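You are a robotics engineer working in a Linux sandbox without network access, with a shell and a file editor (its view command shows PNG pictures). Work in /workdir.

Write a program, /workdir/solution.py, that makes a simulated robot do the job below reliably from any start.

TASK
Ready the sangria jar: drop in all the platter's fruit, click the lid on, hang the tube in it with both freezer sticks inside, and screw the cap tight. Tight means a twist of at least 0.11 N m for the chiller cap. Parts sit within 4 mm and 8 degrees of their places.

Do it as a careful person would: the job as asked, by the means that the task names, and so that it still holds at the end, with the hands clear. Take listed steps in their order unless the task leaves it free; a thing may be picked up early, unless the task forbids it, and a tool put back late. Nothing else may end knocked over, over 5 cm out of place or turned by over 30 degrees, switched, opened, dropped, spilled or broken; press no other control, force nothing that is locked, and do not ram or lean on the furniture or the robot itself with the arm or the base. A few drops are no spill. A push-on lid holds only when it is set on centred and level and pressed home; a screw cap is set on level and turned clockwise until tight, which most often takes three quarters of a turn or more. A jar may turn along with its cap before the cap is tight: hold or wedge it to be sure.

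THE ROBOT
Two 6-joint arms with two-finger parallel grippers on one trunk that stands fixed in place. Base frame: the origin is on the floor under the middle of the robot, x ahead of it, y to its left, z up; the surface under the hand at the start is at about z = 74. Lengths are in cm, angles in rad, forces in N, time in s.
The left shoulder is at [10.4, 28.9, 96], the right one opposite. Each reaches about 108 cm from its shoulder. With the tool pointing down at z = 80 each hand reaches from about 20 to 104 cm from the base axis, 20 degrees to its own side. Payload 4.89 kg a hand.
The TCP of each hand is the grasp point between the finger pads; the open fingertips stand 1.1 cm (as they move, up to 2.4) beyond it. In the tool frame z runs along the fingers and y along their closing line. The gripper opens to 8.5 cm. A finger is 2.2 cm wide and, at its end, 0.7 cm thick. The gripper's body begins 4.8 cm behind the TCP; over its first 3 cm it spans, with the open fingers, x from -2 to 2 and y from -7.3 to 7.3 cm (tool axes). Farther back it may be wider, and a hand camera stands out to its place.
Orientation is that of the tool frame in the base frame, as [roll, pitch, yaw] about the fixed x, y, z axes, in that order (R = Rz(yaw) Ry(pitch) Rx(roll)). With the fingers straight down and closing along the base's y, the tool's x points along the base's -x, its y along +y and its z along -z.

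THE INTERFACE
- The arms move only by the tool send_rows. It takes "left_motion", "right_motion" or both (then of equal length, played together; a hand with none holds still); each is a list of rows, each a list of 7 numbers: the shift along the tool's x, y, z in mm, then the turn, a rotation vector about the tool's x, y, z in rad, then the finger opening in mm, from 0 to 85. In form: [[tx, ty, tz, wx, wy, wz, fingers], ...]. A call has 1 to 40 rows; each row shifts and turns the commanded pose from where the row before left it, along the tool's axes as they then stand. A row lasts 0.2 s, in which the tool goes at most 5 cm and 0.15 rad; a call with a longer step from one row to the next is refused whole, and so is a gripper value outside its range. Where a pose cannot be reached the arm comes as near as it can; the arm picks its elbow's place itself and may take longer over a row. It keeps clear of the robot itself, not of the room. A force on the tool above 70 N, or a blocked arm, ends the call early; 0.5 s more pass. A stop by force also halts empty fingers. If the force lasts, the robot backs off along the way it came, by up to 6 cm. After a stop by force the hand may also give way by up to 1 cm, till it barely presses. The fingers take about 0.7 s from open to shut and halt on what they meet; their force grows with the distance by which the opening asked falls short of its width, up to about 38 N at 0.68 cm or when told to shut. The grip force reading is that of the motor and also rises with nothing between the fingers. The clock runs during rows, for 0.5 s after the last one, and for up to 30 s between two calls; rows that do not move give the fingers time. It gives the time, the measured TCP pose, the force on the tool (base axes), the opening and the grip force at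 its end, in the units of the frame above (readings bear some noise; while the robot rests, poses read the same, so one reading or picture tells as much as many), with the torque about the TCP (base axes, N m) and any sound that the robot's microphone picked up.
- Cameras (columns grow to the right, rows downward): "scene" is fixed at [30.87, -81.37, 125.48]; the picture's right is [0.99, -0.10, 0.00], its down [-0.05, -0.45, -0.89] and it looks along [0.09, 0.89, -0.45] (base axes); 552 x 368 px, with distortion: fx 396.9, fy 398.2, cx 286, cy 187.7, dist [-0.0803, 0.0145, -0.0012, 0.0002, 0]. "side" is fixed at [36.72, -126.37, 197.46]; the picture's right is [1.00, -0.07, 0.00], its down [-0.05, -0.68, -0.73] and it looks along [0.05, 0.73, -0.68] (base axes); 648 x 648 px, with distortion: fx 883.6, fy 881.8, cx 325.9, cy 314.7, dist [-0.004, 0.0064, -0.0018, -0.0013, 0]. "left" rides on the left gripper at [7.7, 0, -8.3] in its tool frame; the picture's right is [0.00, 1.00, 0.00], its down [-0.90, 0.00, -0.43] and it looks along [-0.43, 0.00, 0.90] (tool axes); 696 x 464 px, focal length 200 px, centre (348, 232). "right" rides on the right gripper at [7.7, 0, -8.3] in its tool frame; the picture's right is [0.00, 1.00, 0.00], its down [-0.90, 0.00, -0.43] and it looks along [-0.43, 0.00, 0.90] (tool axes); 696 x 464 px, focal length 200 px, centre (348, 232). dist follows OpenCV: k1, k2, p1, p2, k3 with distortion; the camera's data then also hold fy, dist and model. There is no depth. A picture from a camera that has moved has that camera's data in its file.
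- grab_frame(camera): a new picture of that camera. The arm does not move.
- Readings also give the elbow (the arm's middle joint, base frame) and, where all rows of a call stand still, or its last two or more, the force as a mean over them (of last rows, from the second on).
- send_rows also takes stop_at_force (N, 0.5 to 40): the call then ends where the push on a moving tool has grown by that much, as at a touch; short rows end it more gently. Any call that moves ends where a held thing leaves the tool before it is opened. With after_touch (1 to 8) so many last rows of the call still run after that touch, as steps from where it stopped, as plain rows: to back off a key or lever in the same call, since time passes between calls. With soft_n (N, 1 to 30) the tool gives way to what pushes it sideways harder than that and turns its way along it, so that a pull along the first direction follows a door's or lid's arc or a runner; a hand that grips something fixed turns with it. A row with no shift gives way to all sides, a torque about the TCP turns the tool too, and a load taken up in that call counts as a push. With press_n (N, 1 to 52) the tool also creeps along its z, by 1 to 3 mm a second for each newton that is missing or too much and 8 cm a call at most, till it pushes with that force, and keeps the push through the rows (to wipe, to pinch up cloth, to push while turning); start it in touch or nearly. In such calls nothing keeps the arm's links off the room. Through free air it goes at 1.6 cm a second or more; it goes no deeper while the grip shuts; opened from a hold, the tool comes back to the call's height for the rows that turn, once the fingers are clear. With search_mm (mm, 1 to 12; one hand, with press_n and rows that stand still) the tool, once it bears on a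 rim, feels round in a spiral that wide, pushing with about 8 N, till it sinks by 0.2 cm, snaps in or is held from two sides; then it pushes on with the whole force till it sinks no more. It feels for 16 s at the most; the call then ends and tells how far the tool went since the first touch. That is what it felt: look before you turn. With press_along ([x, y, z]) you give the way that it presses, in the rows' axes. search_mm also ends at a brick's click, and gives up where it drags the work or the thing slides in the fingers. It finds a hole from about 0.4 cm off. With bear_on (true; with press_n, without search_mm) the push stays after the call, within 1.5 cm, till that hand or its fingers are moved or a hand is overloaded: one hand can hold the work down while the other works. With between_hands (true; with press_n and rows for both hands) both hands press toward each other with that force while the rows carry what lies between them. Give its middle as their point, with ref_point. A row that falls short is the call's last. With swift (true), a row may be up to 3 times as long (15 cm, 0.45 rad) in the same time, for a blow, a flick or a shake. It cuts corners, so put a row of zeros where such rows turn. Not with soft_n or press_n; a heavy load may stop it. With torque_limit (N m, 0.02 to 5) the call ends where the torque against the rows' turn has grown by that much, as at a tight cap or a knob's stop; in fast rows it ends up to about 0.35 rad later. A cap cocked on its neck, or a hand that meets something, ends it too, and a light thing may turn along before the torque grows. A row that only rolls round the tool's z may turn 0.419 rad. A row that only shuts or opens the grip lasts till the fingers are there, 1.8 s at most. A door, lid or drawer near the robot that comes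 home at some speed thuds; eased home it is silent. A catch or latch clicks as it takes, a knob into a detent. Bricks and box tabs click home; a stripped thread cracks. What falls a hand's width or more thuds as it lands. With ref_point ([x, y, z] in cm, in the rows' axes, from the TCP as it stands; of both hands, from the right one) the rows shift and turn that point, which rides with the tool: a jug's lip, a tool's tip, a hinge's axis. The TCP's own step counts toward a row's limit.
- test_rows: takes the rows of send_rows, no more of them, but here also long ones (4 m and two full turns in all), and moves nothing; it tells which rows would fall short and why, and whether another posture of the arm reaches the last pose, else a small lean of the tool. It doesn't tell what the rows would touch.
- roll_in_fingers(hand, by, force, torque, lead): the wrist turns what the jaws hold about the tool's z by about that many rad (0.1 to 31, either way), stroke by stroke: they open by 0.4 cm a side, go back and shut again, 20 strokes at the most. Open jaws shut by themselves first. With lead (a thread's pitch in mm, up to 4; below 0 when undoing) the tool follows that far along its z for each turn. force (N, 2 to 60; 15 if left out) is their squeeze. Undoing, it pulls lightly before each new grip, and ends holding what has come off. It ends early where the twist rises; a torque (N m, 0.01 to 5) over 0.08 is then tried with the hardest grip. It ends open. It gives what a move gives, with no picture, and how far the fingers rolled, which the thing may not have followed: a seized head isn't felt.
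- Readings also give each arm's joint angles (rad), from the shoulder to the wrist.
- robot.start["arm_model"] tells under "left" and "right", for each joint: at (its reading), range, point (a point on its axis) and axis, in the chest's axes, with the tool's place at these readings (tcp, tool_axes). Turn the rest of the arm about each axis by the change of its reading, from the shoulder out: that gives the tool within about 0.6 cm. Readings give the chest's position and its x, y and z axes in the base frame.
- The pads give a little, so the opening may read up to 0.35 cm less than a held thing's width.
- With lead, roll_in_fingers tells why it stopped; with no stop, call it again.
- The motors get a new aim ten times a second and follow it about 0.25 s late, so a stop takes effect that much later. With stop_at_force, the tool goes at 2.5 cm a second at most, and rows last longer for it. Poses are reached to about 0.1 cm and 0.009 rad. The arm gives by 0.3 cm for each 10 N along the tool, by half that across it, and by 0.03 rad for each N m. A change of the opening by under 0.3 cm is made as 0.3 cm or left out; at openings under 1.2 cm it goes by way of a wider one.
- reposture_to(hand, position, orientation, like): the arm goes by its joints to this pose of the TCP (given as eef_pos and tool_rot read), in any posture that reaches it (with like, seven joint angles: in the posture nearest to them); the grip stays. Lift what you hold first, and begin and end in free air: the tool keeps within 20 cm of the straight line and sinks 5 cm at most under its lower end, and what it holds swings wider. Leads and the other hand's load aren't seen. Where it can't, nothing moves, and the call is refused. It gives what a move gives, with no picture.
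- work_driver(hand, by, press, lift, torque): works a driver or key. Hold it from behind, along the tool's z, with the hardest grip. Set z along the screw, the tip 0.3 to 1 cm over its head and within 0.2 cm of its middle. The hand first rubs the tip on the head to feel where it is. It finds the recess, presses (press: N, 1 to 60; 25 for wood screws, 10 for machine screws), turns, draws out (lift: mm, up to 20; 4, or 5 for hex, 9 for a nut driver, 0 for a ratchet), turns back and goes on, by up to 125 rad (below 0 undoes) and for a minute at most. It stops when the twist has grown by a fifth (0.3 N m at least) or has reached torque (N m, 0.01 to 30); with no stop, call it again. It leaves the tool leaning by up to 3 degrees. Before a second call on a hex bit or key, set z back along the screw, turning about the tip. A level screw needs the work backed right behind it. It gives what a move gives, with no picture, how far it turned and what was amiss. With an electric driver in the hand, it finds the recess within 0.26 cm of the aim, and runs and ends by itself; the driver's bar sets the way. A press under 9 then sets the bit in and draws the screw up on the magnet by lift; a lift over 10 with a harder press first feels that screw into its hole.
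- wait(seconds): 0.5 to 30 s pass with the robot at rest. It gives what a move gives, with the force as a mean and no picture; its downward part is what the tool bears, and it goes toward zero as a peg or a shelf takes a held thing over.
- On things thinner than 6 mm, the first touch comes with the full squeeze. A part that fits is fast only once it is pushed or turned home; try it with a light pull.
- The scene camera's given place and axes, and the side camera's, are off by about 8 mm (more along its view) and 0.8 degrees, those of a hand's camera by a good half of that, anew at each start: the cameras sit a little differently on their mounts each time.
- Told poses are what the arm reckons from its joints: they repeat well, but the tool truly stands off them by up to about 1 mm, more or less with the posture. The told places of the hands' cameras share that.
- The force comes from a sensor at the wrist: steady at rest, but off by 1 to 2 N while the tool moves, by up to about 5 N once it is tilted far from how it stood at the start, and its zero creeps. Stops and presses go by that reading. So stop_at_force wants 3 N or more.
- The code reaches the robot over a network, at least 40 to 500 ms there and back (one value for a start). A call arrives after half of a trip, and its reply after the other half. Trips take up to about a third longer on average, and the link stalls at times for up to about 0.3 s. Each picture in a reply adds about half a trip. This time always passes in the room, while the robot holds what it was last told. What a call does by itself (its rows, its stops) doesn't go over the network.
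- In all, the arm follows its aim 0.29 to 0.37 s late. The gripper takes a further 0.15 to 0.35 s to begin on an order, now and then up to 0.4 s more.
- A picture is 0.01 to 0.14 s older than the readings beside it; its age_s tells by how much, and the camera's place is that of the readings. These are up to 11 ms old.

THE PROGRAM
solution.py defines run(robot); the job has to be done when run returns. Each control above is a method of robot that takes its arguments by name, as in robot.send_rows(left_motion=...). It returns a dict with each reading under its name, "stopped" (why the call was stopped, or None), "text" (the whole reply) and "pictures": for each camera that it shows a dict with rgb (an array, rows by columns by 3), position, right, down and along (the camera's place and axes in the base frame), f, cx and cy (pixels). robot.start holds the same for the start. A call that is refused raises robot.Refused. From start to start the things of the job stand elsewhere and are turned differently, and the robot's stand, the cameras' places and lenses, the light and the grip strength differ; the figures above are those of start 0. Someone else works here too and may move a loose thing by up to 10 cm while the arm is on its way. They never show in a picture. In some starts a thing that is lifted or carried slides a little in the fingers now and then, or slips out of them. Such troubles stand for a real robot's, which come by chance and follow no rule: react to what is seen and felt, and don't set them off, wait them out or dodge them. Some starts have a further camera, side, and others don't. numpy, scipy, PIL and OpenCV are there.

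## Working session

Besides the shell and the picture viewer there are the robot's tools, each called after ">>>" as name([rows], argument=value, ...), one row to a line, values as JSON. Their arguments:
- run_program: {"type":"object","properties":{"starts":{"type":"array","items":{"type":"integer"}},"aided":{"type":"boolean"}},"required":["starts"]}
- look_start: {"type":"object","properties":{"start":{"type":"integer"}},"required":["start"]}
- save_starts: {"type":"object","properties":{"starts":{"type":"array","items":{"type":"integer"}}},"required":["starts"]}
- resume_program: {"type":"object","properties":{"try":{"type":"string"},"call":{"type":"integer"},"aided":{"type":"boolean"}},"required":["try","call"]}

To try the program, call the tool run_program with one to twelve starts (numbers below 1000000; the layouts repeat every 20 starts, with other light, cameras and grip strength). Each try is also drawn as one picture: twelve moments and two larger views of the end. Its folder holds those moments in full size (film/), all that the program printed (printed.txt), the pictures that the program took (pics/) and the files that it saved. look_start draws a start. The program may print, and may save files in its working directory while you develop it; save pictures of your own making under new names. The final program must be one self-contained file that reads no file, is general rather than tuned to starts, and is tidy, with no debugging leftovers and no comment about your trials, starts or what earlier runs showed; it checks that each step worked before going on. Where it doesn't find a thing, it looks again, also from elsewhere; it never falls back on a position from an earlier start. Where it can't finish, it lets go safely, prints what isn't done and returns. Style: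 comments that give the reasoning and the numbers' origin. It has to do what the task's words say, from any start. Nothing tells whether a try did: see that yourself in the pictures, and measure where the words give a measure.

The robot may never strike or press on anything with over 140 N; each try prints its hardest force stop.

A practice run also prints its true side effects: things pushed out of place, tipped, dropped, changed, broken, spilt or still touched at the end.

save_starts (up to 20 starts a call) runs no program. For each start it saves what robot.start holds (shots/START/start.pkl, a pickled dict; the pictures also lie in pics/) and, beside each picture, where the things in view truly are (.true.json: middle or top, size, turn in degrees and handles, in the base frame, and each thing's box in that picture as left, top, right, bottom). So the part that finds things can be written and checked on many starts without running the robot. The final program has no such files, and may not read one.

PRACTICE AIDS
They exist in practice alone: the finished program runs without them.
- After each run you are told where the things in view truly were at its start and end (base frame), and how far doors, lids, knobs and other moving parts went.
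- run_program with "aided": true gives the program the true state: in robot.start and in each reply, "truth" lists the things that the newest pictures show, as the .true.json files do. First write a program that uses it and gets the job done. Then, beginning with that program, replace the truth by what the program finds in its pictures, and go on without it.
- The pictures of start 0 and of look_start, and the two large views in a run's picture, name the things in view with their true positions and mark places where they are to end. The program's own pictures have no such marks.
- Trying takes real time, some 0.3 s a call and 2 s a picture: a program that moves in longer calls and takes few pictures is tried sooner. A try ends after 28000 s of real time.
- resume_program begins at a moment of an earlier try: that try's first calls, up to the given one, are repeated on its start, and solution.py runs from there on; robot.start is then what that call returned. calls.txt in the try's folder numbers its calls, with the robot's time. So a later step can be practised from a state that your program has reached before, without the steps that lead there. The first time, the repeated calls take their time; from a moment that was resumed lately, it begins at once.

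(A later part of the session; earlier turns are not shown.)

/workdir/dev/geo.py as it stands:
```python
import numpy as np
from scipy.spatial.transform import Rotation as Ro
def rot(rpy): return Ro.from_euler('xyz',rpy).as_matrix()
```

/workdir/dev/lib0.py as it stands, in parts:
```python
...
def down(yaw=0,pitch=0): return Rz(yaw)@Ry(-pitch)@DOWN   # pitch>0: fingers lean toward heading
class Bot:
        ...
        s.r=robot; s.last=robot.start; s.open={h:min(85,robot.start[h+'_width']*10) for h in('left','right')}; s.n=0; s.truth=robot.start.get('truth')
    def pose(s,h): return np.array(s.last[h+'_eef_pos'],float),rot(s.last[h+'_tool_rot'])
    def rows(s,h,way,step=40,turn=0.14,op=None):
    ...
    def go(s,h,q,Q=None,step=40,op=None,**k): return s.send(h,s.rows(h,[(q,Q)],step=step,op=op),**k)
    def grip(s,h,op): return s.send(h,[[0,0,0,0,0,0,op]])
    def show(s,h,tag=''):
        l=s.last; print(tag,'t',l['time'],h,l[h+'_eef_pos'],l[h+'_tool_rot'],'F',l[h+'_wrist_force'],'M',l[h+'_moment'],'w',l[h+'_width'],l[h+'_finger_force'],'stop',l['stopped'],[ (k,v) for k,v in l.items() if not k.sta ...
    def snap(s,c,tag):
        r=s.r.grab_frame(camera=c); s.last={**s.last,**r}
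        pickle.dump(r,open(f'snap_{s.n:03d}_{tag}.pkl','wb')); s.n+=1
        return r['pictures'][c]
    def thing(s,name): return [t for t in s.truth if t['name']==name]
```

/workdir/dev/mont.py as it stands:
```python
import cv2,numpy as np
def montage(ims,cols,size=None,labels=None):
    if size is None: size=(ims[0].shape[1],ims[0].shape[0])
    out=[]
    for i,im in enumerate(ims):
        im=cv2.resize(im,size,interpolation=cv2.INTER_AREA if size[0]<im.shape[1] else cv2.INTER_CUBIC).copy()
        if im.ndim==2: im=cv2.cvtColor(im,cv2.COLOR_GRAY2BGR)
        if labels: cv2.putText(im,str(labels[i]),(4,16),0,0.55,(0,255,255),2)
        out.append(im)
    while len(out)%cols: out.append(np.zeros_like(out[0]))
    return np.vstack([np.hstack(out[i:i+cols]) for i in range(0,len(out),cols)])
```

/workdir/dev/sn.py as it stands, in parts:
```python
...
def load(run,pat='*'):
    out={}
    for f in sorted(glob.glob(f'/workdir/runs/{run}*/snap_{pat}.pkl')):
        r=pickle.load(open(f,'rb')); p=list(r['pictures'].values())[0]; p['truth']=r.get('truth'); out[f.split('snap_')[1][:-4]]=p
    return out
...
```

View /workdir/dev/a.png

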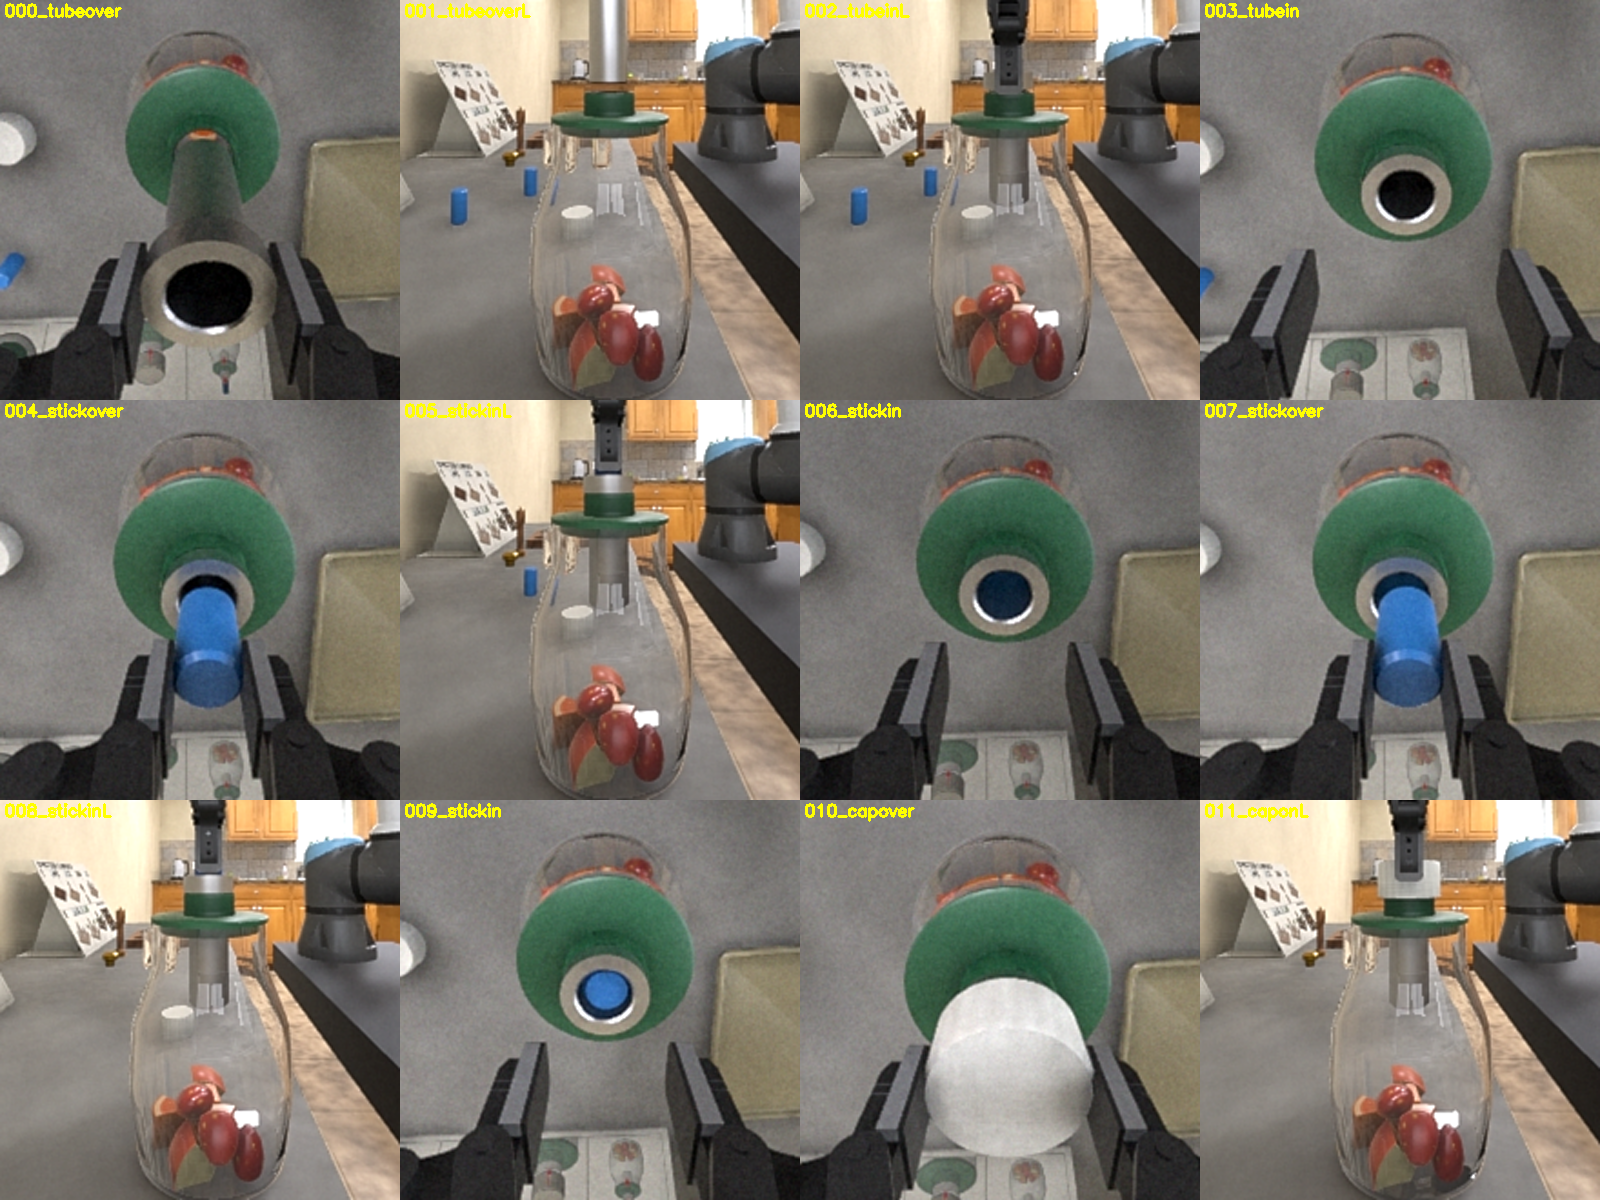

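```bash
cd /workdir; cat dev/lib0.py > solution.py; cat >> solution.py <<'E'
def run(robot):
    b=Bot.__new__(Bot); b.r=robot; b.last=robot.wait(seconds=0.5); b.open={'left':45,'right':0}; b.n=0
    h='right'; tot=0
    def tr():
        T=robot.grab_frame(camera='scene')['truth']
        return [(t['name'][-4:],t['centre'],t['yaw']) for t in T if t['name'] in('chiller cap','sangria jar','jar lid')]
    def sh(): 
        l=b.last; print('%.2f'%tot,l['right_eef_pos'][2],l['right_wrist_force'],l['right_moment'][2],l['right_joint angles'][6],l.get('heard'),(l['stopped'] or '')[:90])
    for stroke in range(4):
        for k in range(9):
            b.last=robot.send_rows(right_motion=[[0,0,0,0,0,0.1,0]]*3,press_n=8,torque_limit=0.25); tot+=0.3; sh()
            if b.last['stopped']: break
        print(tr())
        if b.last['stopped']: break
        b.grip(h,70); b.last=robot.send_rows(right_motion=[[0,0,0,0,0,-0.3,70]]*9); b.grip(h,0); sh()
    print(b.last['text'][-300:])
    b.last=robot.wait(seconds=1); sh()
    b.grip(h,75); b.go(h,b.pose(h)[0]+[0,0,8]); print(tr())
E
```

```text
(no output)
```

>>> resume_program(try="007_start0", call=175, aided=true)

```text
start 0: the program ran to its end; ended at 317 s after 57 calls; force stops 0; side effects: sg berry broken; sg berry broken; sg berry broken; picture: runs/008_start0/film.png
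truly, at the start (base frame, cm): sangria jar middle [31.9, 1.7, 83.0], turned 153.0 degrees; orange chunk middle [40.9, 32.4, 75.7], turned -129.0 degrees; orange chunk middle [49.5, 20.1, 75.7], turned 113.0 degrees; orange chunk middle [55.2, 27.2, 75.7], turned -118.0 degrees; apple chunk middle [41.9, 26.4, 75.7], turned 89.0 degrees; apple chunk middle [47.9, 33.4, 75.7], turned 72.0 degrees; small strawberry middle [42.6, 19.3, 75.9], turned -159.0 degrees; small strawberry middle [48.6, 26.5, 75.9], turned -89.0 degrees; small strawberry middle [54.4, 34.7, 75.9], turned 50.0 degrees; chiller tube middle [56.0, 6.3, 79.3], turned 94.0 degrees; freezer stick middle [54.2, -23.2, 76.4], turned 46.0 degrees; freezer stick middle [46.0, -35.7, 76.4], turned 155.0 degrees; jar lid middle [50.0, -6.4, 75.6], turned 155.0 degrees; chiller cap middle [36.9, -19.9, 75.4], turned 132.0 degrees; leaflet middle [73.9, -10.0, 87.3], turned -88.0 degrees; fruit platter middle [48.5, 26.8, 74.7], turned -86.0 degrees
truly, at the end (base frame, cm): sangria jar middle [32.0, 1.7, 83.0], turned 152.0 degrees; chiller tube middle [32.1, 1.5, 90.5], turned 92.0 degrees; freezer stick middle [32.1, 1.6, 88.0], turned 47.0 degrees; freezer stick middle [32.1, 1.6, 92.8], turned 152.0 degrees; jar lid middle [32.1, 1.6, 92.8], turned 154.0 degrees; chiller cap middle [32.1, 1.6, 94.8], turned -101.0 degrees; fruit platter middle [48.5, 26.8, 74.7], turned -86.0 degrees
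1.1, -1.6, 7.5] 0.04 2.265 None 
1.80 97.33 [-0.9, -1.4, 7.6] 0.04 2.567 None 
2.10 97.31 [-1.2, -1.5, 7.6] 0.05 2.866 None 
2.40 97.3 [-2.0, 1.9, 6.9] 0.02 3.06 None 
2.70 97.3 [-2.1, 1.8, 6.9] 0.01 3.06 None 
[(' jar', [31.9, 1.7, 83.0], 152.0), (' lid', [32.0, 1.7, 92.8], 155.0), (' cap', [32.0, 1.7, 95.4], 2.0)]
2.70 97.02 [-1.2, 1.4, 1.2] 0.01 0.367 None 
3.00 97.01 [-3.4, 2.0, 7.6] 0.04 0.67 None 
3.30 96.98 [-2.0, 2.6, 9.3] 0.02 0.97 None 
3.60 96.97 [-3.3, 1.9, 7.3] 0.02 1.271 None 
3.90 96.92 [-2.2, 2.5, 9.4] 0.04 1.567 None 
4.20 96.91 [-3.1, 2.4, 8.2] 0.04 1.868 None 
4.50 96.89 [-1.3, 2.5, 7.5] 0.03 2.169 None 
4.80 96.87 [-2.0, 2.1, 7.5] 0.03 2.466 None 
5.10 96.84 [-1.0, 1.9, 7.1] 0.02 2.77 None 
5.40 96.83 [-3.8, 1.6, 7.6] 0.03 3.061 None 
[(' jar', [31.9, 1.7, 83.0], 152.0), (' lid', [32.0, 1.6, 92.8], 154.0), (' cap', [32.0, 1.6, 95.2], -152.0)]
5.40 96.55 [-0.3, 2.4, 0.1] 0.01 0.367 None 
5.70 96.52 [-1.3, 2.7, 6.5] 0.03 0.668 None 
6.00 96.5 [-1.1, 2.5, 7.2] 0.03 0.969 None 
6.30 96.49 [-0.8, 2.9, 6.5] 0.04 1.269 None 
6.60 96.47 [-1.2, 2.0, 9.2] 0.03 1.569 None 
6.90 96.46 [-0.8, 2.5, 6.9] 0.03 1.869 None 
7.20 96.44 [-1.4, 2.0, 7.4] 0.03 2.171 None 
7.50 96.42 [-0.7, 2.4, 7.0] 0.03 2.471 None 
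7.80 96.41 [-1.5, 2.5, 7.2] 0.03 2.773 None 
8.10 96.4 [-2.7, 1.8, 7.1] 0.02 3.061 None 
[(' jar', [32.0, 1.7, 83.0], 152.0), (' lid', [32.1, 1.6, 92.8], 154.0), (' cap', [32.1, 1.6, 95.0], 53.0)]
8.10 96.11 [-3.2, -0.1, 0.7] 0.01 0.368 None 
8.40 96.08 [-1.7, -1.4, 7.4] 0.03 0.668 None 
8.70 96.07 [-3.0, 1.6, 7.1] 0.04 0.967 None 
9.00 96.04 [-1.6, 1.4, 9.7] 0.02 1.269 None 
9.30 96.03 [-0.7, 1.6, 6.5] 0.03 1.573 None 
9.60 96.0 [-1.6, 1.1, 9.2] 0.04 1.866 None 
9.90 95.98 [-1.1, 1.3, 6.5] 0.02 2.168 None 
10.20 95.96 [-1.5, 1.0, 9.5] 0.04 2.466 None 
10.50 95.95 [-2.0, 1.3, 6.9] 0.04 2.768 None 
10.80 95.97 [-3.1, 0.7, 7.4] 0.03 3.061 None 
[(' jar', [32.0, 1.7, 83.0], 152.0), (' lid', [32.1, 1.6, 92.8], 154.0), (' cap', [32.1, 1.6, 94.9], -101.0)]
10.80 95.64 [-0.1, -0.6, 0.1] 0.0 0.368 None 
: 5.28
right_finger_force: 37.5
right_joint angles: [0.764, 0.103, 0.0, 1.957, 2.058, 1.567, 0.368]
right_elbow: [8.7, -38.52, 138.29]
right joints allow a turn about the tool's z of: [2.618, -3.316]
chest position: [-0.01, 0.01, 96.01]
chest axes: [[1.0, 0.0, 0.0], [0.0, 1.0, 0.0], [0.0, 0.0, 1.0]]
10.80 95.64 [-0.1, -0.3, 0.0] -0.01 0.368 None 
[(' jar', [32.0, 1.7, 83.0], 152.0), (' lid', [32.1, 1.6, 92.8], 154.0), (' cap', [32.1, 1.6, 94.8], -101.0)]
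```

```bash
cd /workdir; tail -5 runs/008_start0/calls.txt; cat dev/lib0.py > solution.py; cat >> solution.py <<'E'
def run(robot):
    b=Bot.__new__(Bot); b.r=robot; b.last=robot.wait(seconds=0.5); b.open={'left':45,'right':0}; b.n=0
    h='right'; tot=0
    def tr():
        T=robot.grab_frame(camera='scene')['truth']
        return [(t['name'][-4:],t['centre'],t['yaw']) for t in T if t['name'] in('chiller cap','sangria jar','jar lid')]
    def sh(): 
        l=b.last; print('%.2f'%tot,l['right_eef_pos'][2],l['right_wrist_force'][2],l['right_moment'][2],l['right_joint angles'][6],l.get('heard') or '',(l['stopped'] or '')[:90])
    b.grip(h,70); b.last=robot.send_rows(right_motion=[[0,0,-1,0,0,-0.3,70]]*9); b.grip(h,0); sh()
    for k in range(40):
        b.last=robot.send_rows(right_motion=[[0,0,0,0,0,0.05,0]]*2,press_n=15); tot+=0.1; sh()
        if abs(b.last['right_moment'][2])>0.1: print(tr())
        if b.last['stopped'] or b.last.get('heard'): break
    print(b.last['text'][-300:])
    b.grip(h,75); b.go(h,b.pose(h)[0]+[0,0,8]); print(tr())
E
```

```text
228 312.8 s send_rows
229 314.4 s wait
230 315.7 s send_rows
231 316.8 s send_rows
232 316.8 s grab_frame
```

>>> resume_program(try="008_start0", call=229, aided=true)

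```text
start 0: the program ran to its end; ended at 369 s after 65 calls; force stops 0; side effects: sg berry broken; sg berry broken; sg berry broken; picture: runs/009_start0/film.png
truly, at the start (base frame, cm): sangria jar middle [31.9, 1.7, 83.0], turned 153.0 degrees; orange chunk middle [40.9, 32.4, 75.7], turned -129.0 degrees; orange chunk middle [49.5, 20.1, 75.7], turned 113.0 degrees; orange chunk middle [55.2, 27.2, 75.7], turned -118.0 degrees; apple chunk middle [41.9, 26.4, 75.7], turned 89.0 degrees; apple chunk middle [47.9, 33.4, 75.7], turned 72.0 degrees; small strawberry middle [42.6, 19.3, 75.9], turned -159.0 degrees; small strawberry middle [48.6, 26.5, 75.9], turned -89.0 degrees; small strawberry middle [54.4, 34.7, 75.9], turned 50.0 degrees; chiller tube middle [56.0, 6.3, 79.3], turned 94.0 degrees; freezer stick middle [54.2, -23.2, 76.4], turned 46.0 degrees; freezer stick middle [46.0, -35.7, 76.4], turned 155.0 degrees; jar lid middle [50.0, -6.4, 75.6], turned 155.0 degrees; chiller cap middle [36.9, -19.9, 75.4], turned 132.0 degrees; leaflet middle [73.9, -10.0, 87.3], turned -88.0 degrees; fruit platter middle [48.5, 26.8, 74.7], turned -86.0 degrees
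truly, at the end (base frame, cm): sangria jar middle [32.1, 1.7, 83.0], turned 92.0 degrees; jar lid middle [32.1, 1.6, 92.8], turned 74.0 degrees; chiller cap middle [32.1, 1.6, 94.7], turned 38.0 degrees; fruit platter middle [48.5, 26.8, 74.7], turned -86.0 degrees
.8], 148.0), (' cap', [32.1, 1.6, 94.7], 114.0)]
2.60 96.24 13.0 0.37 0.251  
[(' jar', [32.0, 1.7, 83.0], 144.0), (' lid', [32.1, 1.6, 92.8], 143.0), (' cap', [32.1, 1.6, 94.7], 108.0)]
2.70 96.18 12.7 0.41 0.349  
[(' jar', [32.0, 1.7, 83.0], 141.0), (' lid', [32.1, 1.6, 92.8], 138.0), (' cap', [32.1, 1.6, 94.7], 103.0)]
2.80 96.14 13.8 0.39 0.449  
[(' jar', [32.0, 1.7, 83.0], 136.0), (' lid', [32.1, 1.7, 92.8], 133.0), (' cap', [32.1, 1.7, 94.7], 98.0)]
2.90 96.09 14.1 0.38 0.548  
[(' jar', [32.1, 1.7, 83.0], 132.0), (' lid', [32.2, 1.6, 92.8], 128.0), (' cap', [32.2, 1.6, 94.7], 93.0)]
3.00 96.04 12.4 0.37 0.651  
[(' jar', [32.1, 1.7, 83.0], 128.0), (' lid', [32.2, 1.6, 92.8], 123.0), (' cap', [32.2, 1.6, 94.7], 87.0)]
3.10 96.03 13.3 0.36 0.75  
[(' jar', [32.1, 1.7, 83.0], 124.0), (' lid', [32.1, 1.6, 92.8], 117.0), (' cap', [32.1, 1.6, 94.7], 82.0)]
3.20 95.98 13.1 0.41 0.853  
[(' jar', [32.1, 1.8, 83.0], 120.0), (' lid', [32.1, 1.7, 92.8], 112.0), (' cap', [32.1, 1.7, 94.7], 77.0)]
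3.30 95.95 12.9 0.45 0.951  
[(' jar', [32.1, 1.7, 83.0], 117.0), (' lid', [32.1, 1.6, 92.8], 107.0), (' cap', [32.1, 1.6, 94.7], 72.0)]
3.40 95.91 12.2 0.39 1.047  
[(' jar', [32.0, 1.7, 83.0], 114.0), (' lid', [32.1, 1.6, 92.8], 103.0), (' cap', [32.1, 1.6, 94.7], 67.0)]
3.50 95.87 12.8 0.4 1.148  
[(' jar', [32.1, 1.7, 83.0], 110.0), (' lid', [32.1, 1.6, 92.8], 98.0), (' cap', [32.1, 1.6, 94.7], 62.0)]
3.60 95.82 13.7 0.41 1.248  
[(' jar', [32.1, 1.7, 83.0], 106.0), (' lid', [32.1, 1.6, 92.8], 93.0), (' cap', [32.1, 1.6, 94.7], 57.0)]
3.70 95.8 13.5 0.36 1.353  
[(' jar', [32.1, 1.8, 83.0], 102.0), (' lid', [32.1, 1.6, 92.8], 88.0), (' cap', [32.1, 1.6, 94.7], 52.0)]
3.80 95.76 14.2 0.48 1.447  
[(' jar', [32.1, 1.7, 83.0], 99.0), (' lid', [32.1, 1.6, 92.8], 83.0), (' cap', [32.1, 1.6, 94.7], 47.0)]
3.90 95.72 12.3 0.38 1.55  
[(' jar', [32.1, 1.8, 83.0], 95.0), (' lid', [32.1, 1.7, 92.8], 78.0), (' cap', [32.1, 1.7, 94.7], 42.0)]
4.00 95.67 12.6 0.38 1.649  
[(' jar', [32.1, 1.7, 83.0], 92.0), (' lid', [32.1, 1.6, 92.8], 74.0), (' cap', [32.1, 1.6, 94.7], 38.0)]
right_finger_force: 37.9
right_joint angles: [0.764, 0.103, 0.0, 1.958, 2.065, 1.571, 1.649]
right_elbow: [8.61, -38.49, 138.3]
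right joints allow a turn about the tool's z of: [1.396, -4.712]
chest position: [-0.02, 0.01, 96.01]
chest axes: [[1.0, 0.0, 0.0001], [0.0, 1.0, 0.0], [-0.0001, 0.0, 1.0]]
[(' jar', [32.1, 1.7, 83.0], 92.0), (' lid', [32.1, 1.6, 92.8], 74.0), (' cap', [32.1, 1.6, 94.7], 38.0)]
```

```bash
cd /workdir; head -36 runs/009_start0/printed.txt | cut -c1-130; cat runs/009_start0/calls.txt | sed -n 228,250p | tr '\n' ';'
```

```text
0.00 96.55 -0.3 0.01 -2.334  
0.10 96.53 18.7 0.03 -2.232  
0.20 96.52 14.7 0.03 -2.131  
0.30 96.51 13.8 0.02 -2.032  
0.40 96.51 16.9 0.02 -1.934  
0.50 96.5 14.0 0.04 -1.834  
0.60 96.5 14.2 0.02 -1.737  
0.70 96.48 16.5 0.02 -1.634  
0.80 96.47 16.2 0.05 -1.534  
0.90 96.47 16.4 0.04 -1.438  
1.00 96.46 14.0 0.04 -1.333  
1.10 96.45 16.7 0.03 -1.236  
1.20 96.43 16.7 0.03 -1.14  
1.30 96.43 13.8 0.03 -1.035  
1.40 96.42 13.9 0.02 -0.939  
1.50 96.4 14.0 0.03 -0.833  
1.60 96.39 14.1 0.03 -0.738  
1.70 96.37 15.9 0.02 -0.635  
1.80 96.36 13.8 0.02 -0.539  
1.90 96.35 13.9 0.04 -0.436  
2.00 96.32 13.8 0.05 -0.335  
2.10 96.31 14.1 0.03 -0.239  
2.20 96.29 13.9 0.04 -0.138  
2.30 96.28 13.9 0.21 -0.042  
[(' jar', [32.0, 1.7, 83.0], 152.0), (' lid', [32.1, 1.6, 92.8], 154.0), (' cap', [32.1, 1.6, 94.7], 125.0)]
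2.40 96.28 13.6 0.43 0.052  
[(' jar', [32.0, 1.7, 83.0], 152.0), (' lid', [32.1, 1.6, 92.8], 153.0), (' cap', [32.1, 1.6, 94.7], 119.0)]
2.50 96.27 12.2 0.4 0.15  
[(' jar', [32.0, 1.7, 83.0], 148.0), (' lid', [32.1, 1.6, 92.8], 148.0), (' cap', [32.1, 1.6, 94.7], 114.0)]
2.60 96.24 13.0 0.37 0.251  
[(' jar', [32.0, 1.7, 83.0], 144.0), (' lid', [32.1, 1.6, 92.8], 143.0), (' cap', [32.1, 1.6, 94.7], 108.0)]
2.70 96.18 12.7 0.41 0.349  
[(' jar', [32.0, 1.7, 83.0], 141.0), (' lid', [32.1, 1.6, 92.8], 138.0), (' cap', [32.1, 1.6, 94.7], 103.0)]
2.80 96.14 13.8 0.39 0.449  
[(' jar', [32.0, 1.7, 83.0], 136.0), (' lid', [32.1, 1.7, 92.8], 133.0), (' cap', [32.1, 1.7, 94.7], 98.0)]
2.90 96.09 14.1 0.38 0.548  
228 312.8 s send_rows;229 314.4 s wait;230 315.5 s wait;231 316.7 s send_rows;232 319.2 s send_rows;233 321.3 s send_rows;234 322.4 s send_rows;235 323.5 s send_rows;236 324.6 s send_rows;237 325.6 s send_rows;238 326.7 s send_rows;239 327.8 s send_rows;240 328.9 s send_rows;241 329.9 s send_rows;242 331.0 s send_rows;243 332.1 s send_rows;244 333.1 s send_rows;245 334.2 s send_rows;246 335.3 s send_rows;247 336.4 s send_rows;248 337.5 s send_rows;249 338.5 s send_rows;250 339.6 s send_rows;
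```

```bash
cd /workdir; python3 - <<'E'
s=open('dev/lib0.py').read()
s=s.replace("pickle.dump(r,open(","r['state']={k:v for k,v in s.last.items() if k.startswith(('left','right'))}\n        pickle.dump(r,open(")
open('dev/lib0.py','w').write(s)
E
cat dev/lib0.py > solution.py; cat >> solution.py <<'E'
def run(robot):
    b=Bot(robot); h='right'
    b.go('left',[45,30,110],down())
    for z in (112,97):
      for yaw in (-2.1,-1.05,0,1.05,2.1):
        b.go(h,[48,-8,z],down(yaw)); b.last=robot.wait(seconds=0.5); p=b.snap(h,'calR'); P,R=b.pose(h); print(R.T@(p['position']-P), Ro.from_matrix(R.T@np.array([p['right'],p['down'],p['along']]).T).as_rotvec())
    for name in('jar lid','chiller cap','freezer stick','chiller tube','sangria jar'):
        t=b.thing(name)[0]; x,y,_=t['centre']; top=t['foot_top_z'][1]
        b.go(h,[*b.pose(h)[0][:2],102],down())
        b.go(h,[x,y,102],down())
        for dx,dz in ((0,8),(6,4),(0,3)):
            b.go(h,[x+dx,y,top+dz],down()); b.last=robot.wait(seconds=0.5); p=b.snap(h,name.split()[1]); P,R=b.pose(h); print(R.T@(p['position']-P))
    b.go(h,[32,2,104],down()); b.go(h,[50,-8,102],down())
    b.go('left',[50,14,116],down(-np.pi/2,1.13))
    for yaw,op in((0,85),(np.pi/2,85),(np.pi/2,45),(np.pi/2,25)):
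        b.go(h,[50,-8,102],down(yaw),op=op); b.last=robot.wait(seconds=0.5); b.snap('left','hand'); b.snap(h,'own')
E
```

```text
(no output)
```

>>> run_program(starts=[0], aided=true)

```text
start 0: the program ran to its end; ended at 113 s after 105 calls; force stops 0; side effects: none; picture: runs/010_start0/film.png
truly, at the start (base frame, cm): sangria jar middle [31.9, 1.7, 83.0], turned 153.0 degrees; orange chunk middle [40.9, 32.4, 75.7], turned -129.0 degrees; orange chunk middle [49.5, 20.1, 75.7], turned 113.0 degrees; orange chunk middle [55.2, 27.2, 75.7], turned -118.0 degrees; apple chunk middle [41.9, 26.4, 75.7], turned 89.0 degrees; apple chunk middle [47.9, 33.4, 75.7], turned 72.0 degrees; small strawberry middle [42.6, 19.3, 75.9], turned -159.0 degrees; small strawberry middle [48.6, 26.5, 75.9], turned -89.0 degrees; small strawberry middle [54.4, 34.7, 75.9], turned 50.0 degrees; chiller tube middle [56.0, 6.3, 79.3], turned 94.0 degrees; freezer stick middle [54.2, -23.2, 76.4], turned 46.0 degrees; freezer stick middle [46.0, -35.7, 76.4], turned 155.0 degrees; jar lid middle [50.0, -6.4, 75.6], turned 155.0 degrees; chiller cap middle [36.9, -19.9, 75.4], turned 132.0 degrees; leaflet middle [73.9, -10.0, 87.3], turned -88.0 degrees; fruit platter middle [48.5, 26.8, 74.7], turned -86.0 degrees
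truly, at the end (base frame, cm): sangria jar middle [31.9, 1.7, 83.0], turned 153.0 degrees; orange chunk middle [40.9, 32.4, 75.7], turned -129.0 degrees; orange chunk middle [49.5, 20.1, 75.7], turned 113.0 degrees; orange chunk middle [55.2, 27.2, 75.7], turned -118.0 degrees; apple chunk middle [41.9, 26.4, 75.7], turned 89.0 degrees; apple chunk middle [47.9, 33.4, 75.7], turned 72.0 degrees; small strawberry middle [42.6, 19.3, 75.9], turned -159.0 degrees; small strawberry middle [48.6, 26.5, 75.9], turned -89.0 degrees; small strawberry middle [54.4, 34.7, 75.9], turned 50.0 degrees; chiller tube middle [56.0, 6.3, 79.3], turned 94.0 degrees; freezer stick middle [54.2, -23.2, 76.4], turned 46.0 degrees; freezer stick middle [46.0, -35.7, 76.4], turned 155.0 degrees; jar lid middle [50.0, -6.4, 75.6], turned 155.0 degrees; chiller cap middle [36.9, -19.9, 75.4], turned 132.0 degrees; leaflet middle [73.9, -10.0, 87.3], turned -88.0 degrees; fruit platter middle [48.5, 26.8, 74.7], turned -86.0 degrees
[ 7.603  0.043 -8.18 ] [-0.35  -0.348  1.543]
[ 7.599 -0.062 -8.195] [-0.349 -0.348  1.542]
[ 7.696 -0.099 -8.195] [-0.35  -0.349  1.542]
[ 7.773 -0.081 -8.191] [-0.35  -0.347  1.543]
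[ 7.751  0.071 -8.194] [-0.348 -0.35   1.542]
[ 7.662  0.077 -8.234] [-0.347 -0.349  1.542]
[ 7.649  0.083 -8.214] [-0.347 -0.349  1.542]
[ 7.617  0.092 -8.215] [-0.347 -0.349  1.542]
[ 7.798 -0.043 -8.2  ] [-0.349 -0.351  1.543]
[ 7.744  0.058 -8.183] [-0.348 -0.35   1.542]
[ 7.707 -0.093 -8.215]
[ 7.689 -0.071 -8.188]
[ 7.685 -0.092 -8.177]
[ 7.697 -0.087 -8.194]
[ 7.726 -0.135 -8.204]
[ 7.706 -0.115 -8.174]
[ 7.68  -0.105 -8.23 ]
[ 7.68  -0.102 -8.2  ]
[ 7.7   -0.095 -8.22 ]
[ 7.706 -0.108 -8.244]
[ 7.716 -0.108 -8.174]
[ 7.714 -0.11  -8.195]
[ 7.692 -0.091 -8.212]
[ 7.68  -0.079 -8.22 ]
[ 7.696 -0.098 -8.184]
```

```bash
cd /workdir/dev; python3 - <<'E'
import pickle,glob,numpy as np,cv2
from geo import rot
from mont import *
fs=sorted(glob.glob('../runs/010_start0/snap_*hand.pkl'))
ims=[]
for f in fs:
    r=pickle.load(open(f,'rb')); p=r['pictures']['left']; st=r['state']
    P=np.array(st['right_eef_pos'])
    # orthographic-like map on plane y = tool y
    s=20; xs=np.arange(-12,12,1/s); zs=np.arange(27,-4,-1/s)
    X,Z=np.meshgrid(xs,zs); W=np.stack([P[0]+X,np.full_like(X,P[1]),P[2]+Z],-1)-p['position']
    d=W@p['along']; u=p['cx']+p['f']*(W@p['right'])/d; v=p['cy']+p['f']*(W@p['down'])/d
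    im=cv2.remap(p['rgb'][...,::-1],(u-.5).astype('f4'),(v-.5).astype('f4'),cv2.INTER_CUBIC); im=(255*(im/255.)**0.6).astype('u1')
    for x in range(-12,13,2): cv2.line(im,((x+12)*s,0),((x+12)*s,im.shape[0]),(0,255,255) if x==0 else (0,140,0),1); cv2.putText(im,str(x),((x+12)*s+2,im.shape[0]-4),0,.4,(0,0,255))
    for z in range(-4,27,2): cv2.line(im,(0,(27-z)*s),(im.shape[1],(27-z)*s),(0,255,255) if z==0 else (0,140,0),1); cv2.putText(im,str(z),(2,(27-z)*s-2),0,.4,(0,0,255))
    ims.append(im); print(p['position'],P)
cv2.imwrite('a.png',np.hstack(ims))
E
```

```text
[ 50.09  24.83 112.51] [ 50.09  -7.97 102.01]
[ 50.09  24.83 112.51] [ 49.98  -7.97 102.  ]
[ 50.09  24.83 112.51] [ 49.98  -7.98 102.  ]
[ 50.09  24.83 112.51] [ 49.98  -7.98 102.  ]
```

View /workdir/dev/a.png

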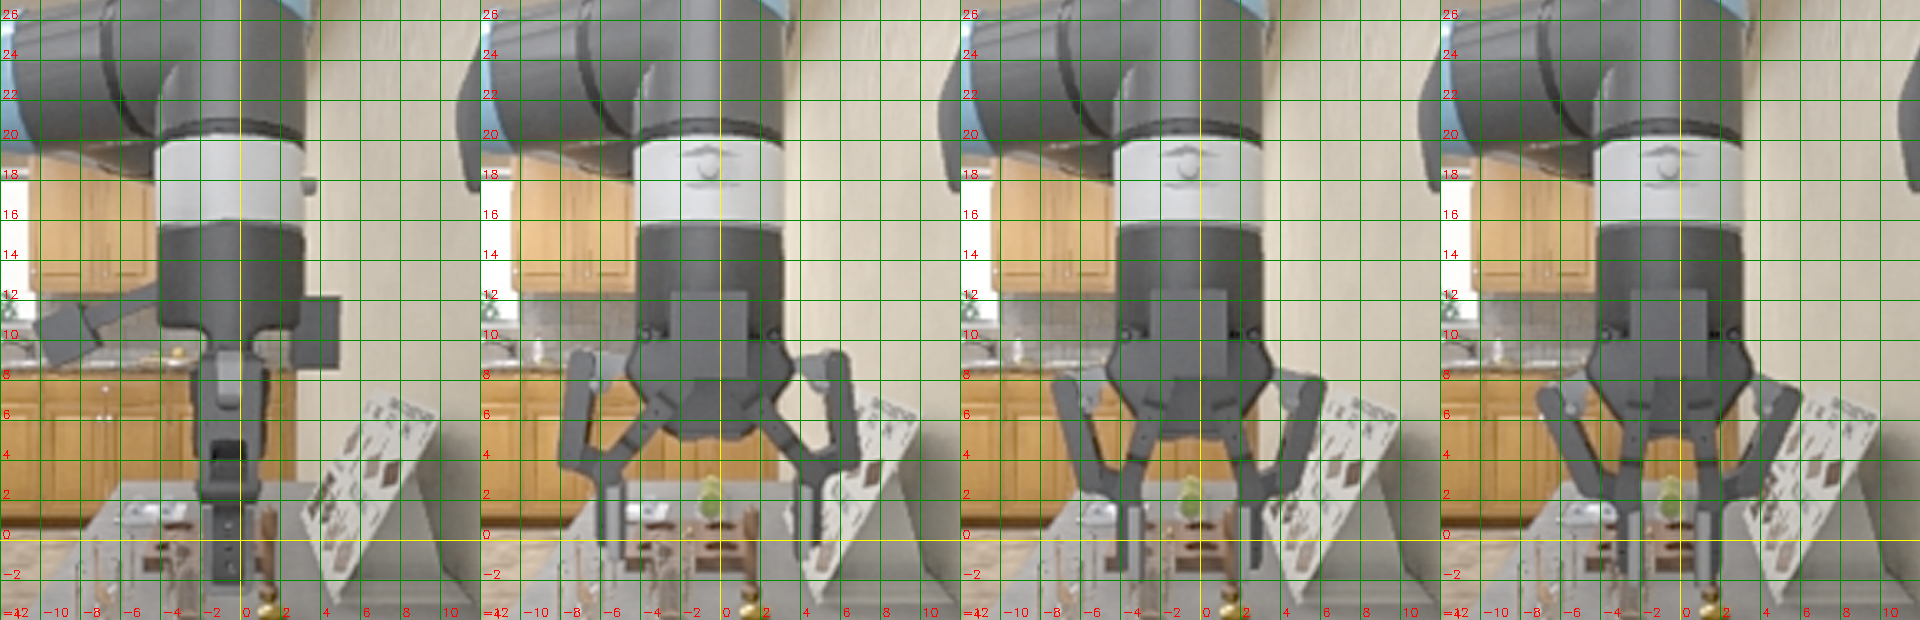

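```bash
cd /workdir/dev; cat > v0.py <<'E'
import numpy as np, cv2, pickle, glob
from scipy.spatial.transform import Rotation as Ro
from scipy.optimize import least_squares
np.set_printoptions(precision=3,suppress=True,linewidth=160)
def rot(r): return Ro.from_euler('xyz',r).as_matrix()
def rv(w): return Ro.from_rotvec(w).as_matrix()
CAM_AT=np.array([7.7,0,-8.3]); CAM_AX=rv([0,-np.arctan2(.43,.903),0])@np.array([[0,-1,0],[1,0,0],[0,0,1.]])
class View:
    def __init__(s,r,h):
        p=r['pictures'][h]; st=r['state']; s.rgb=p['rgb'].astype('f4'); s.f=p['f']; s.c=np.array([p['cx'],p['cy']])-.5
        s.P=np.array(st[h+'_eef_pos']); s.R=rot(st[h+'_tool_rot']); s.w=st[h+'_width']; s.m=np.zeros(6); s.truth=r.get('truth')
        g=cv2.GaussianBlur(s.rgb,(0,0),0.7); s.ch={'lum':g.mean(2),'green':g[...,1]-.5*(g[...,0]+g[...,2]),'blue':g[...,2]-g[...,0]}
    def cam(s,m=None):
        m=s.m if m is None else m
        return s.P+s.R@(CAM_AT+m[:3]), s.R@CAM_AX@rv(m[3:])
    def proj(s,X,m=None):
        C,R=s.cam(m); q=(X-C)@R; return q[...,:2]/np.maximum(q[...,2:],.1)*s.f+s.c
    def top(s,xy,z,half=6,sc=40):
        a=np.arange(-half,half,1/sc)+.5/sc; X,Y=np.meshgrid(a,a,indexing='ij'); uv=s.proj(np.stack([X+xy[0],Y+xy[1],np.full_like(X,z)],-1)).astype('f4')
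        return cv2.remap(s.rgb,uv[...,0],uv[...,1],cv2.INTER_CUBIC)
def circ(r,z,n=72):
    a=np.arange(n)*2*np.pi/n; return np.stack([r*np.cos(a),r*np.sin(a),np.full(n,z)],1)
def outline(v,X,n=60):
    uv=v.proj(X); i=cv2.convexHull(uv.astype('f4'),returnPoints=False)[:,0]; j=np.roll(i,-1)
    e=uv[j]-uv[i]; L=np.linalg.norm(e,axis=1); S=np.r_[0,np.cumsum(L)]; t=(np.arange(n)+.5)*S[-1]/n; k=np.searchsorted(S,t)-1; u=((t-S[k])/L[k])[:,None]
    N=np.stack([e[k,1],-e[k,0]],1)/L[k,None]; Y=X[i[k]]*(1-u)+X[j[k]]*u
    if np.sum(N*(v.proj(Y)-uv.mean(0)))<0: N=-N
    return Y,N
def edges(v,Y,N,ch,pol,rng):
    uv=v.proj(Y); s=np.arange(-rng-1,rng+1.01,.25); Q=(uv[:,None]+s[None,:,None]*N[:,None]).astype('f4')
    I=cv2.remap(v.ch[ch],Q[...,0],Q[...,1],cv2.INTER_CUBIC,borderValue=np.nan)
    D=(I[:,:-8]-I[:,8:])*pol if pol!=2 else (I[:,:-8]+I[:,8:])/2-I[:,4:-4]
    ok=np.isfinite(D).all(1); D=np.nan_to_num(D); k=D.argmax(1); ok&=(k>0)&(k<D.shape[1]-1); k=np.clip(k,1,D.shape[1]-2); r=np.arange(len(k))
    a,b,c=D[r,k-1],D[r,k],D[r,k+1]; off=s[4:-4][k]+.25*(a-c)/(2*np.minimum(a-2*b+c,-1e-6))
    return uv+off[:,None]*N,b*ok
def load(run,pat,h):
    return [View(pickle.load(open(f,'rb')),h) for f in sorted(glob.glob(f'/workdir/runs/{run}*/snap_{pat}.pkl'))]
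E
cat > cal0.py <<'E'
from v0 import *; from mont import *
V=[v for p in('*calR','*lid','*cap','*stick','*tube','*jar') for v in load('010',p,'right')]
pos={'lid':[50,-6.4],'cap':[36.9,-19.9],'s1':[54.2,-23.2],'s2':[46,-35.7],'tube':[56,6.3],'jar':[31.9,1.7]}
names=list(pos); x=np.r_[np.zeros(6),np.array(list(pos.values())).ravel(),0,0,0,0,0,0]
def feats(n,d):
    if n=='lid': return np.r_[circ(4.9+d[0],75.2+d[1]),circ(4.9+d[0],74.8)],'green',1
    if n=='cap': return np.r_[circ(2.62+d[2],76.9)],'lum',1
    if n[0]=='s': return np.r_[circ(1.0,78.8),circ(1.2,78.6),circ(1.2,74.2),circ(1.0,74)],'blue',1
    if n=='tube': return circ(1.35+d[3],84.5),'lum',-1
    if n=='jar': return circ(4.5+d[4],91.9+d[5]),'lum',2
def bodypts(n,x): i=names.index(n); X,ch,pol=feats(n,x[-6:]); return X+[x[6+2*i],x[7+2*i],0],ch,pol
for rng in (10,6,3,2,2,2):
    obs=[]
    for vi,v in enumerate(V):
        v.m=x[:6]
        for n in names:
            X,ch,pol=bodypts(n,x); uv=v.proj(X)
            if uv.min()<5 or uv[:,0].max()>690 or uv[:,1].max()>270: continue
            Y,N=outline(v,X); E,st=edges(v,Y,N,ch,pol,min(rng,np.ptp(uv[:,0])/3//1+1)); ok=st>max(4,.3*np.percentile(st,80))
            if ok.sum()>20: obs.append((v,n,Y[ok],N[ok],E[ok],vi))
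    x0=x.copy()
    def res(x,split=False):
        out=[]
        for v,n,Y,N,E,vi in obs:
            i=names.index(n); c0=np.r_[x0[6+2*i:8+2*i],0]; L=Y-c0; d=x[-6:]-x0[-6:]; rad=L*[1,1,0]; rad/=np.linalg.norm(rad,axis=1)[:,None]
            if n=='lid': L=L+rad*d[0]+np.outer(L[:,2]>75,[0,0,d[1]])
            if n=='cap': L=L+rad*d[2]
            if n=='tube': L=L+rad*d[3]
            if n=='jar': L=L+rad*d[4]+[0,0,d[5]]
            out.append(np.sum((v.proj(L+np.r_[x[6+2*i:8+2*i],0],x[:6])-E)*N,1))
        return out if split else np.concatenate(out)
    r=least_squares(res,x,loss='cauchy',f_scale=rng/6,x_scale=np.r_[[1]*3,[.02]*3,[1]*18]); x=r.x
    print(rng,x[:3],np.degrees(x[3:6]),x[-6:],np.median(abs(res(x))))
print(x[6:18].reshape(-1,2)-np.array(list(pos.values())))
np.save('m0.npy',x[:6])
for v in V: v.m=x[:6]
ims=[];lab=[]
for n,k,z in(('lid',10,75.2),('cap',13,76.9),('s1',16,78.8),('tube',19,84.6),('jar',22,92)):
    i=names.index(n)
    for v in (V[k+1],V[k+2]):
        half={'lid':6,'jar':6}.get(n,3); sc=192/half
        im=(255*(np.clip(v.top(x[6+2*i:8+2*i],z,half,sc),0,255)/255)**.7).astype('u1')[...,::-1].copy()
        for r in np.arange(-half,half,.5): cv2.line(im,(int(192+r*sc),188 if r%1 else 182),(int(192+r*sc),196),(0,0,255),1); cv2.line(im,(188 if r%1 else 182,int(192+r*sc)),(196,int(192+r*sc)),(0,0,255),1)
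        ims.append(im); lab.append(n)
cv2.imwrite('a.png',montage(ims[0::2]+ims[1::2],5))
E
python3 cal0.py
```

```text
10 [ 0.123 -0.304  0.355] [-0.047  0.155 -0.063] [-0.033  0.047 -0.052 -0.037  0.03   0.14 ] 0.30578152304370243
6 [ 0.115 -0.296  0.374] [-0.039  0.136 -0.068] [-0.025  0.014 -0.053 -0.026  0.042  0.135] 0.2771270333683665
3 [ 0.114 -0.296  0.371] [-0.043  0.134 -0.062] [-0.025  0.015 -0.056 -0.027  0.036  0.163] 0.2676944696343534
2 [ 0.111 -0.298  0.371] [-0.04   0.132 -0.053] [-0.023  0.013 -0.059 -0.027  0.026  0.195] 0.25931089005056907
2 [ 0.112 -0.299  0.37 ] [-0.042  0.133 -0.051] [-0.024  0.016 -0.059 -0.027  0.022  0.19 ] 0.2608332067489647
2 [ 0.114 -0.3    0.371] [-0.046  0.133 -0.046] [-0.024  0.014 -0.059 -0.027  0.003  0.101] 0.26294545002403075
[[-0.093  0.032]
 [-0.055  0.024]
 [ 0.016  0.04 ]
 [ 0.013 -0.021]
 [-0.017 -0.03 ]
 [ 0.026 -0.037]]
```

View /workdir/dev/a.png

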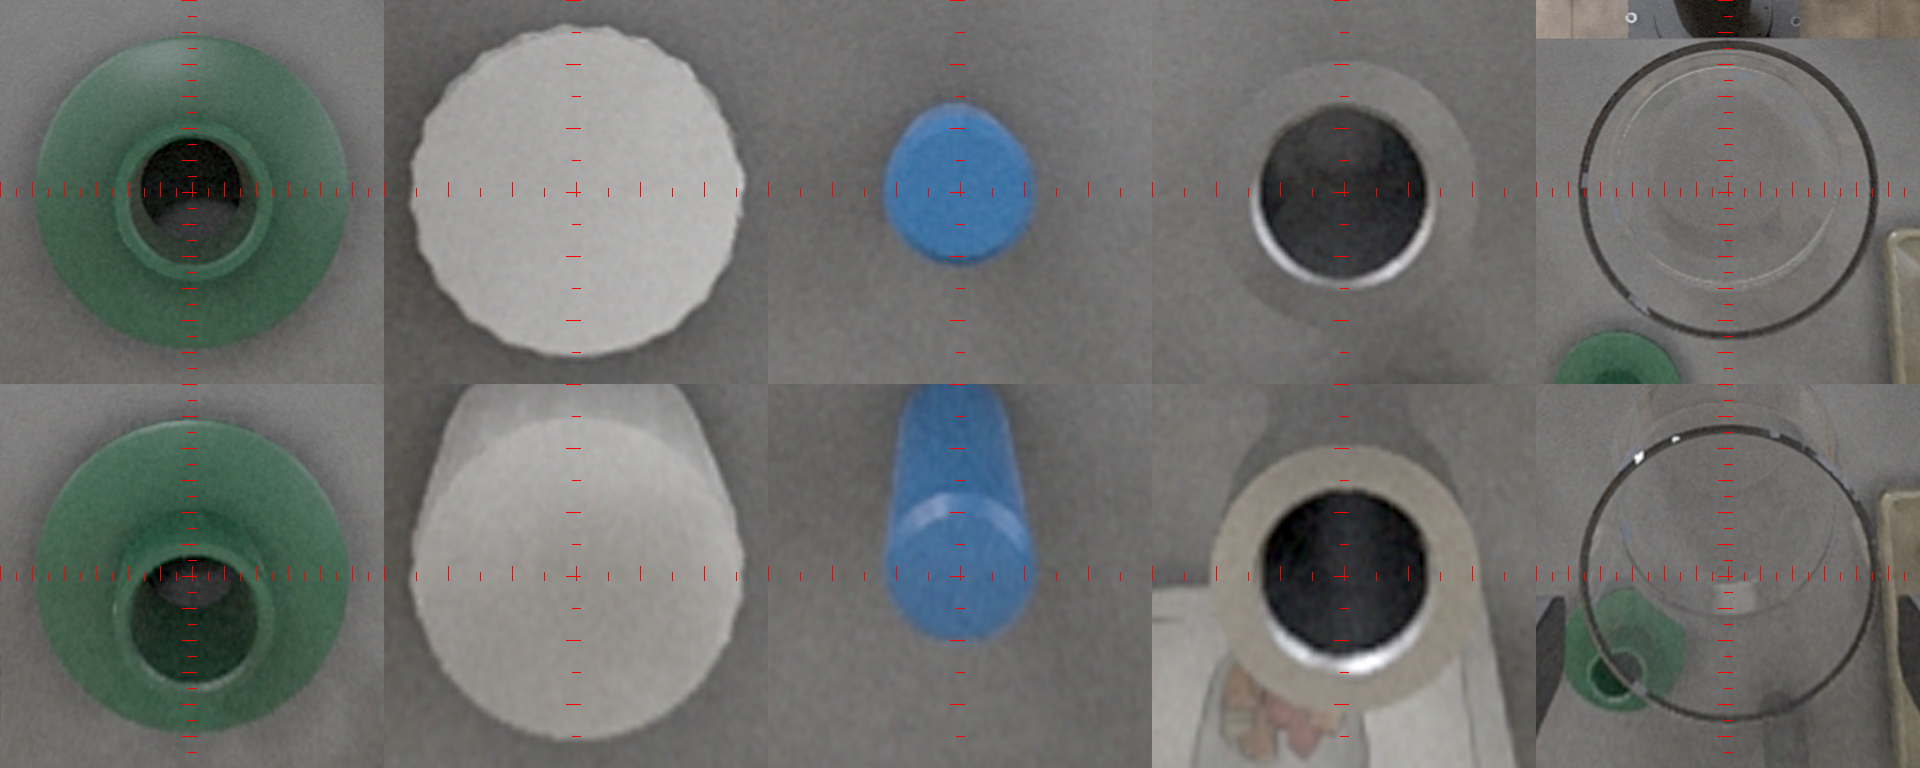

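```bash
cd /workdir; cat dev/lib0.py > solution.py; cat >> solution.py <<'E'
def run(robot):
    b=Bot(robot); h='right'
    b.go('left',[45,30,110],down())
    def jar():
        T=robot.grab_frame(camera='scene')['truth']; t=[t for t in T if t['name']=='sangria jar'][0]; return np.array(t['centre'][:2])
    def pick(xy,z,op,zc=100):
        x,y=xy
        b.go(h,[*b.pose(h)[0][:2],max(zc,b.pose(h)[0][2])],down(),op=op)
        b.go(h,[x,y,103],down(),op=op); b.go(h,[x,y,z+3],down()); b.go(h,[x,y,z],down(),step=10); b.grip(h,0)
        b.go(h,[x,y,zc],down())
    def test(tag,offs,zhi,zlo):
        for d in offs:
            J=jar(); Q=J+[0,d]
            b.go(h,[*Q,zhi],down(),step=15); b.go(h,[*Q,zhi],down()); p0=b.pose(h)[0]
            b.go(h,[*Q,zlo],down(),step=2,stop_at_force=6); l=b.last
            print(tag,d,(p0[:2]-J).round(2),(b.pose(h)[0]-[*J,0]).round(2),l['right_wrist_force'],l['right_moment'],'S' if l['stopped'] else '',l.get('heard',''))
            b.go(h,[*Q,zhi],down(),step=5)
        J=jar(); b.go(h,[*J,zhi],down()); b.go(h,[*J,zhi],down()); return J
    pick([50,-6.4],77.8,70); b.go(h,[31.9,1.7,100],down())
    J=test('lid',[0.15,0.25,0.35,0.5,0.7],96.8,94.8)
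    b.go(h,[*J,94.8],down(),step=2,stop_at_force=6); b.last=robot.send_rows(right_motion=[[0,0,0,0,0,0,0]]*8,press_n=35); b.show(h,'press')
    b.go(h,b.pose(h)[0]+[0,0,1.2],step=3); b.show(h); b.grip(h,70)
    pick([56,6.3],85.3,70,109); b.go(h,[*J,109],down())
    J=test('tube',[0.1,0.2,0.3,0.4],106.3,104)
    b.go(h,[*J,95.5],down(),step=5,stop_at_force=5); b.grip(h,60)
    pick([54.2,-23.2],80.0,50,104); b.go(h,[*J,104],down())
    J=test('stick',[0.15,0.25,0.35,0.5],102.4,100.5)
    b.go(h,[*J,99],down(),step=5,stop_at_force=5); b.grip(h,45)
    pick([36.9,-19.9],77.4,80,103); b.go(h,[*J,103],down())
    J=test('cap',[0,0.15,0.25,0.35,0.5],99.8,96.8)
E
```

```text
(no output)
```

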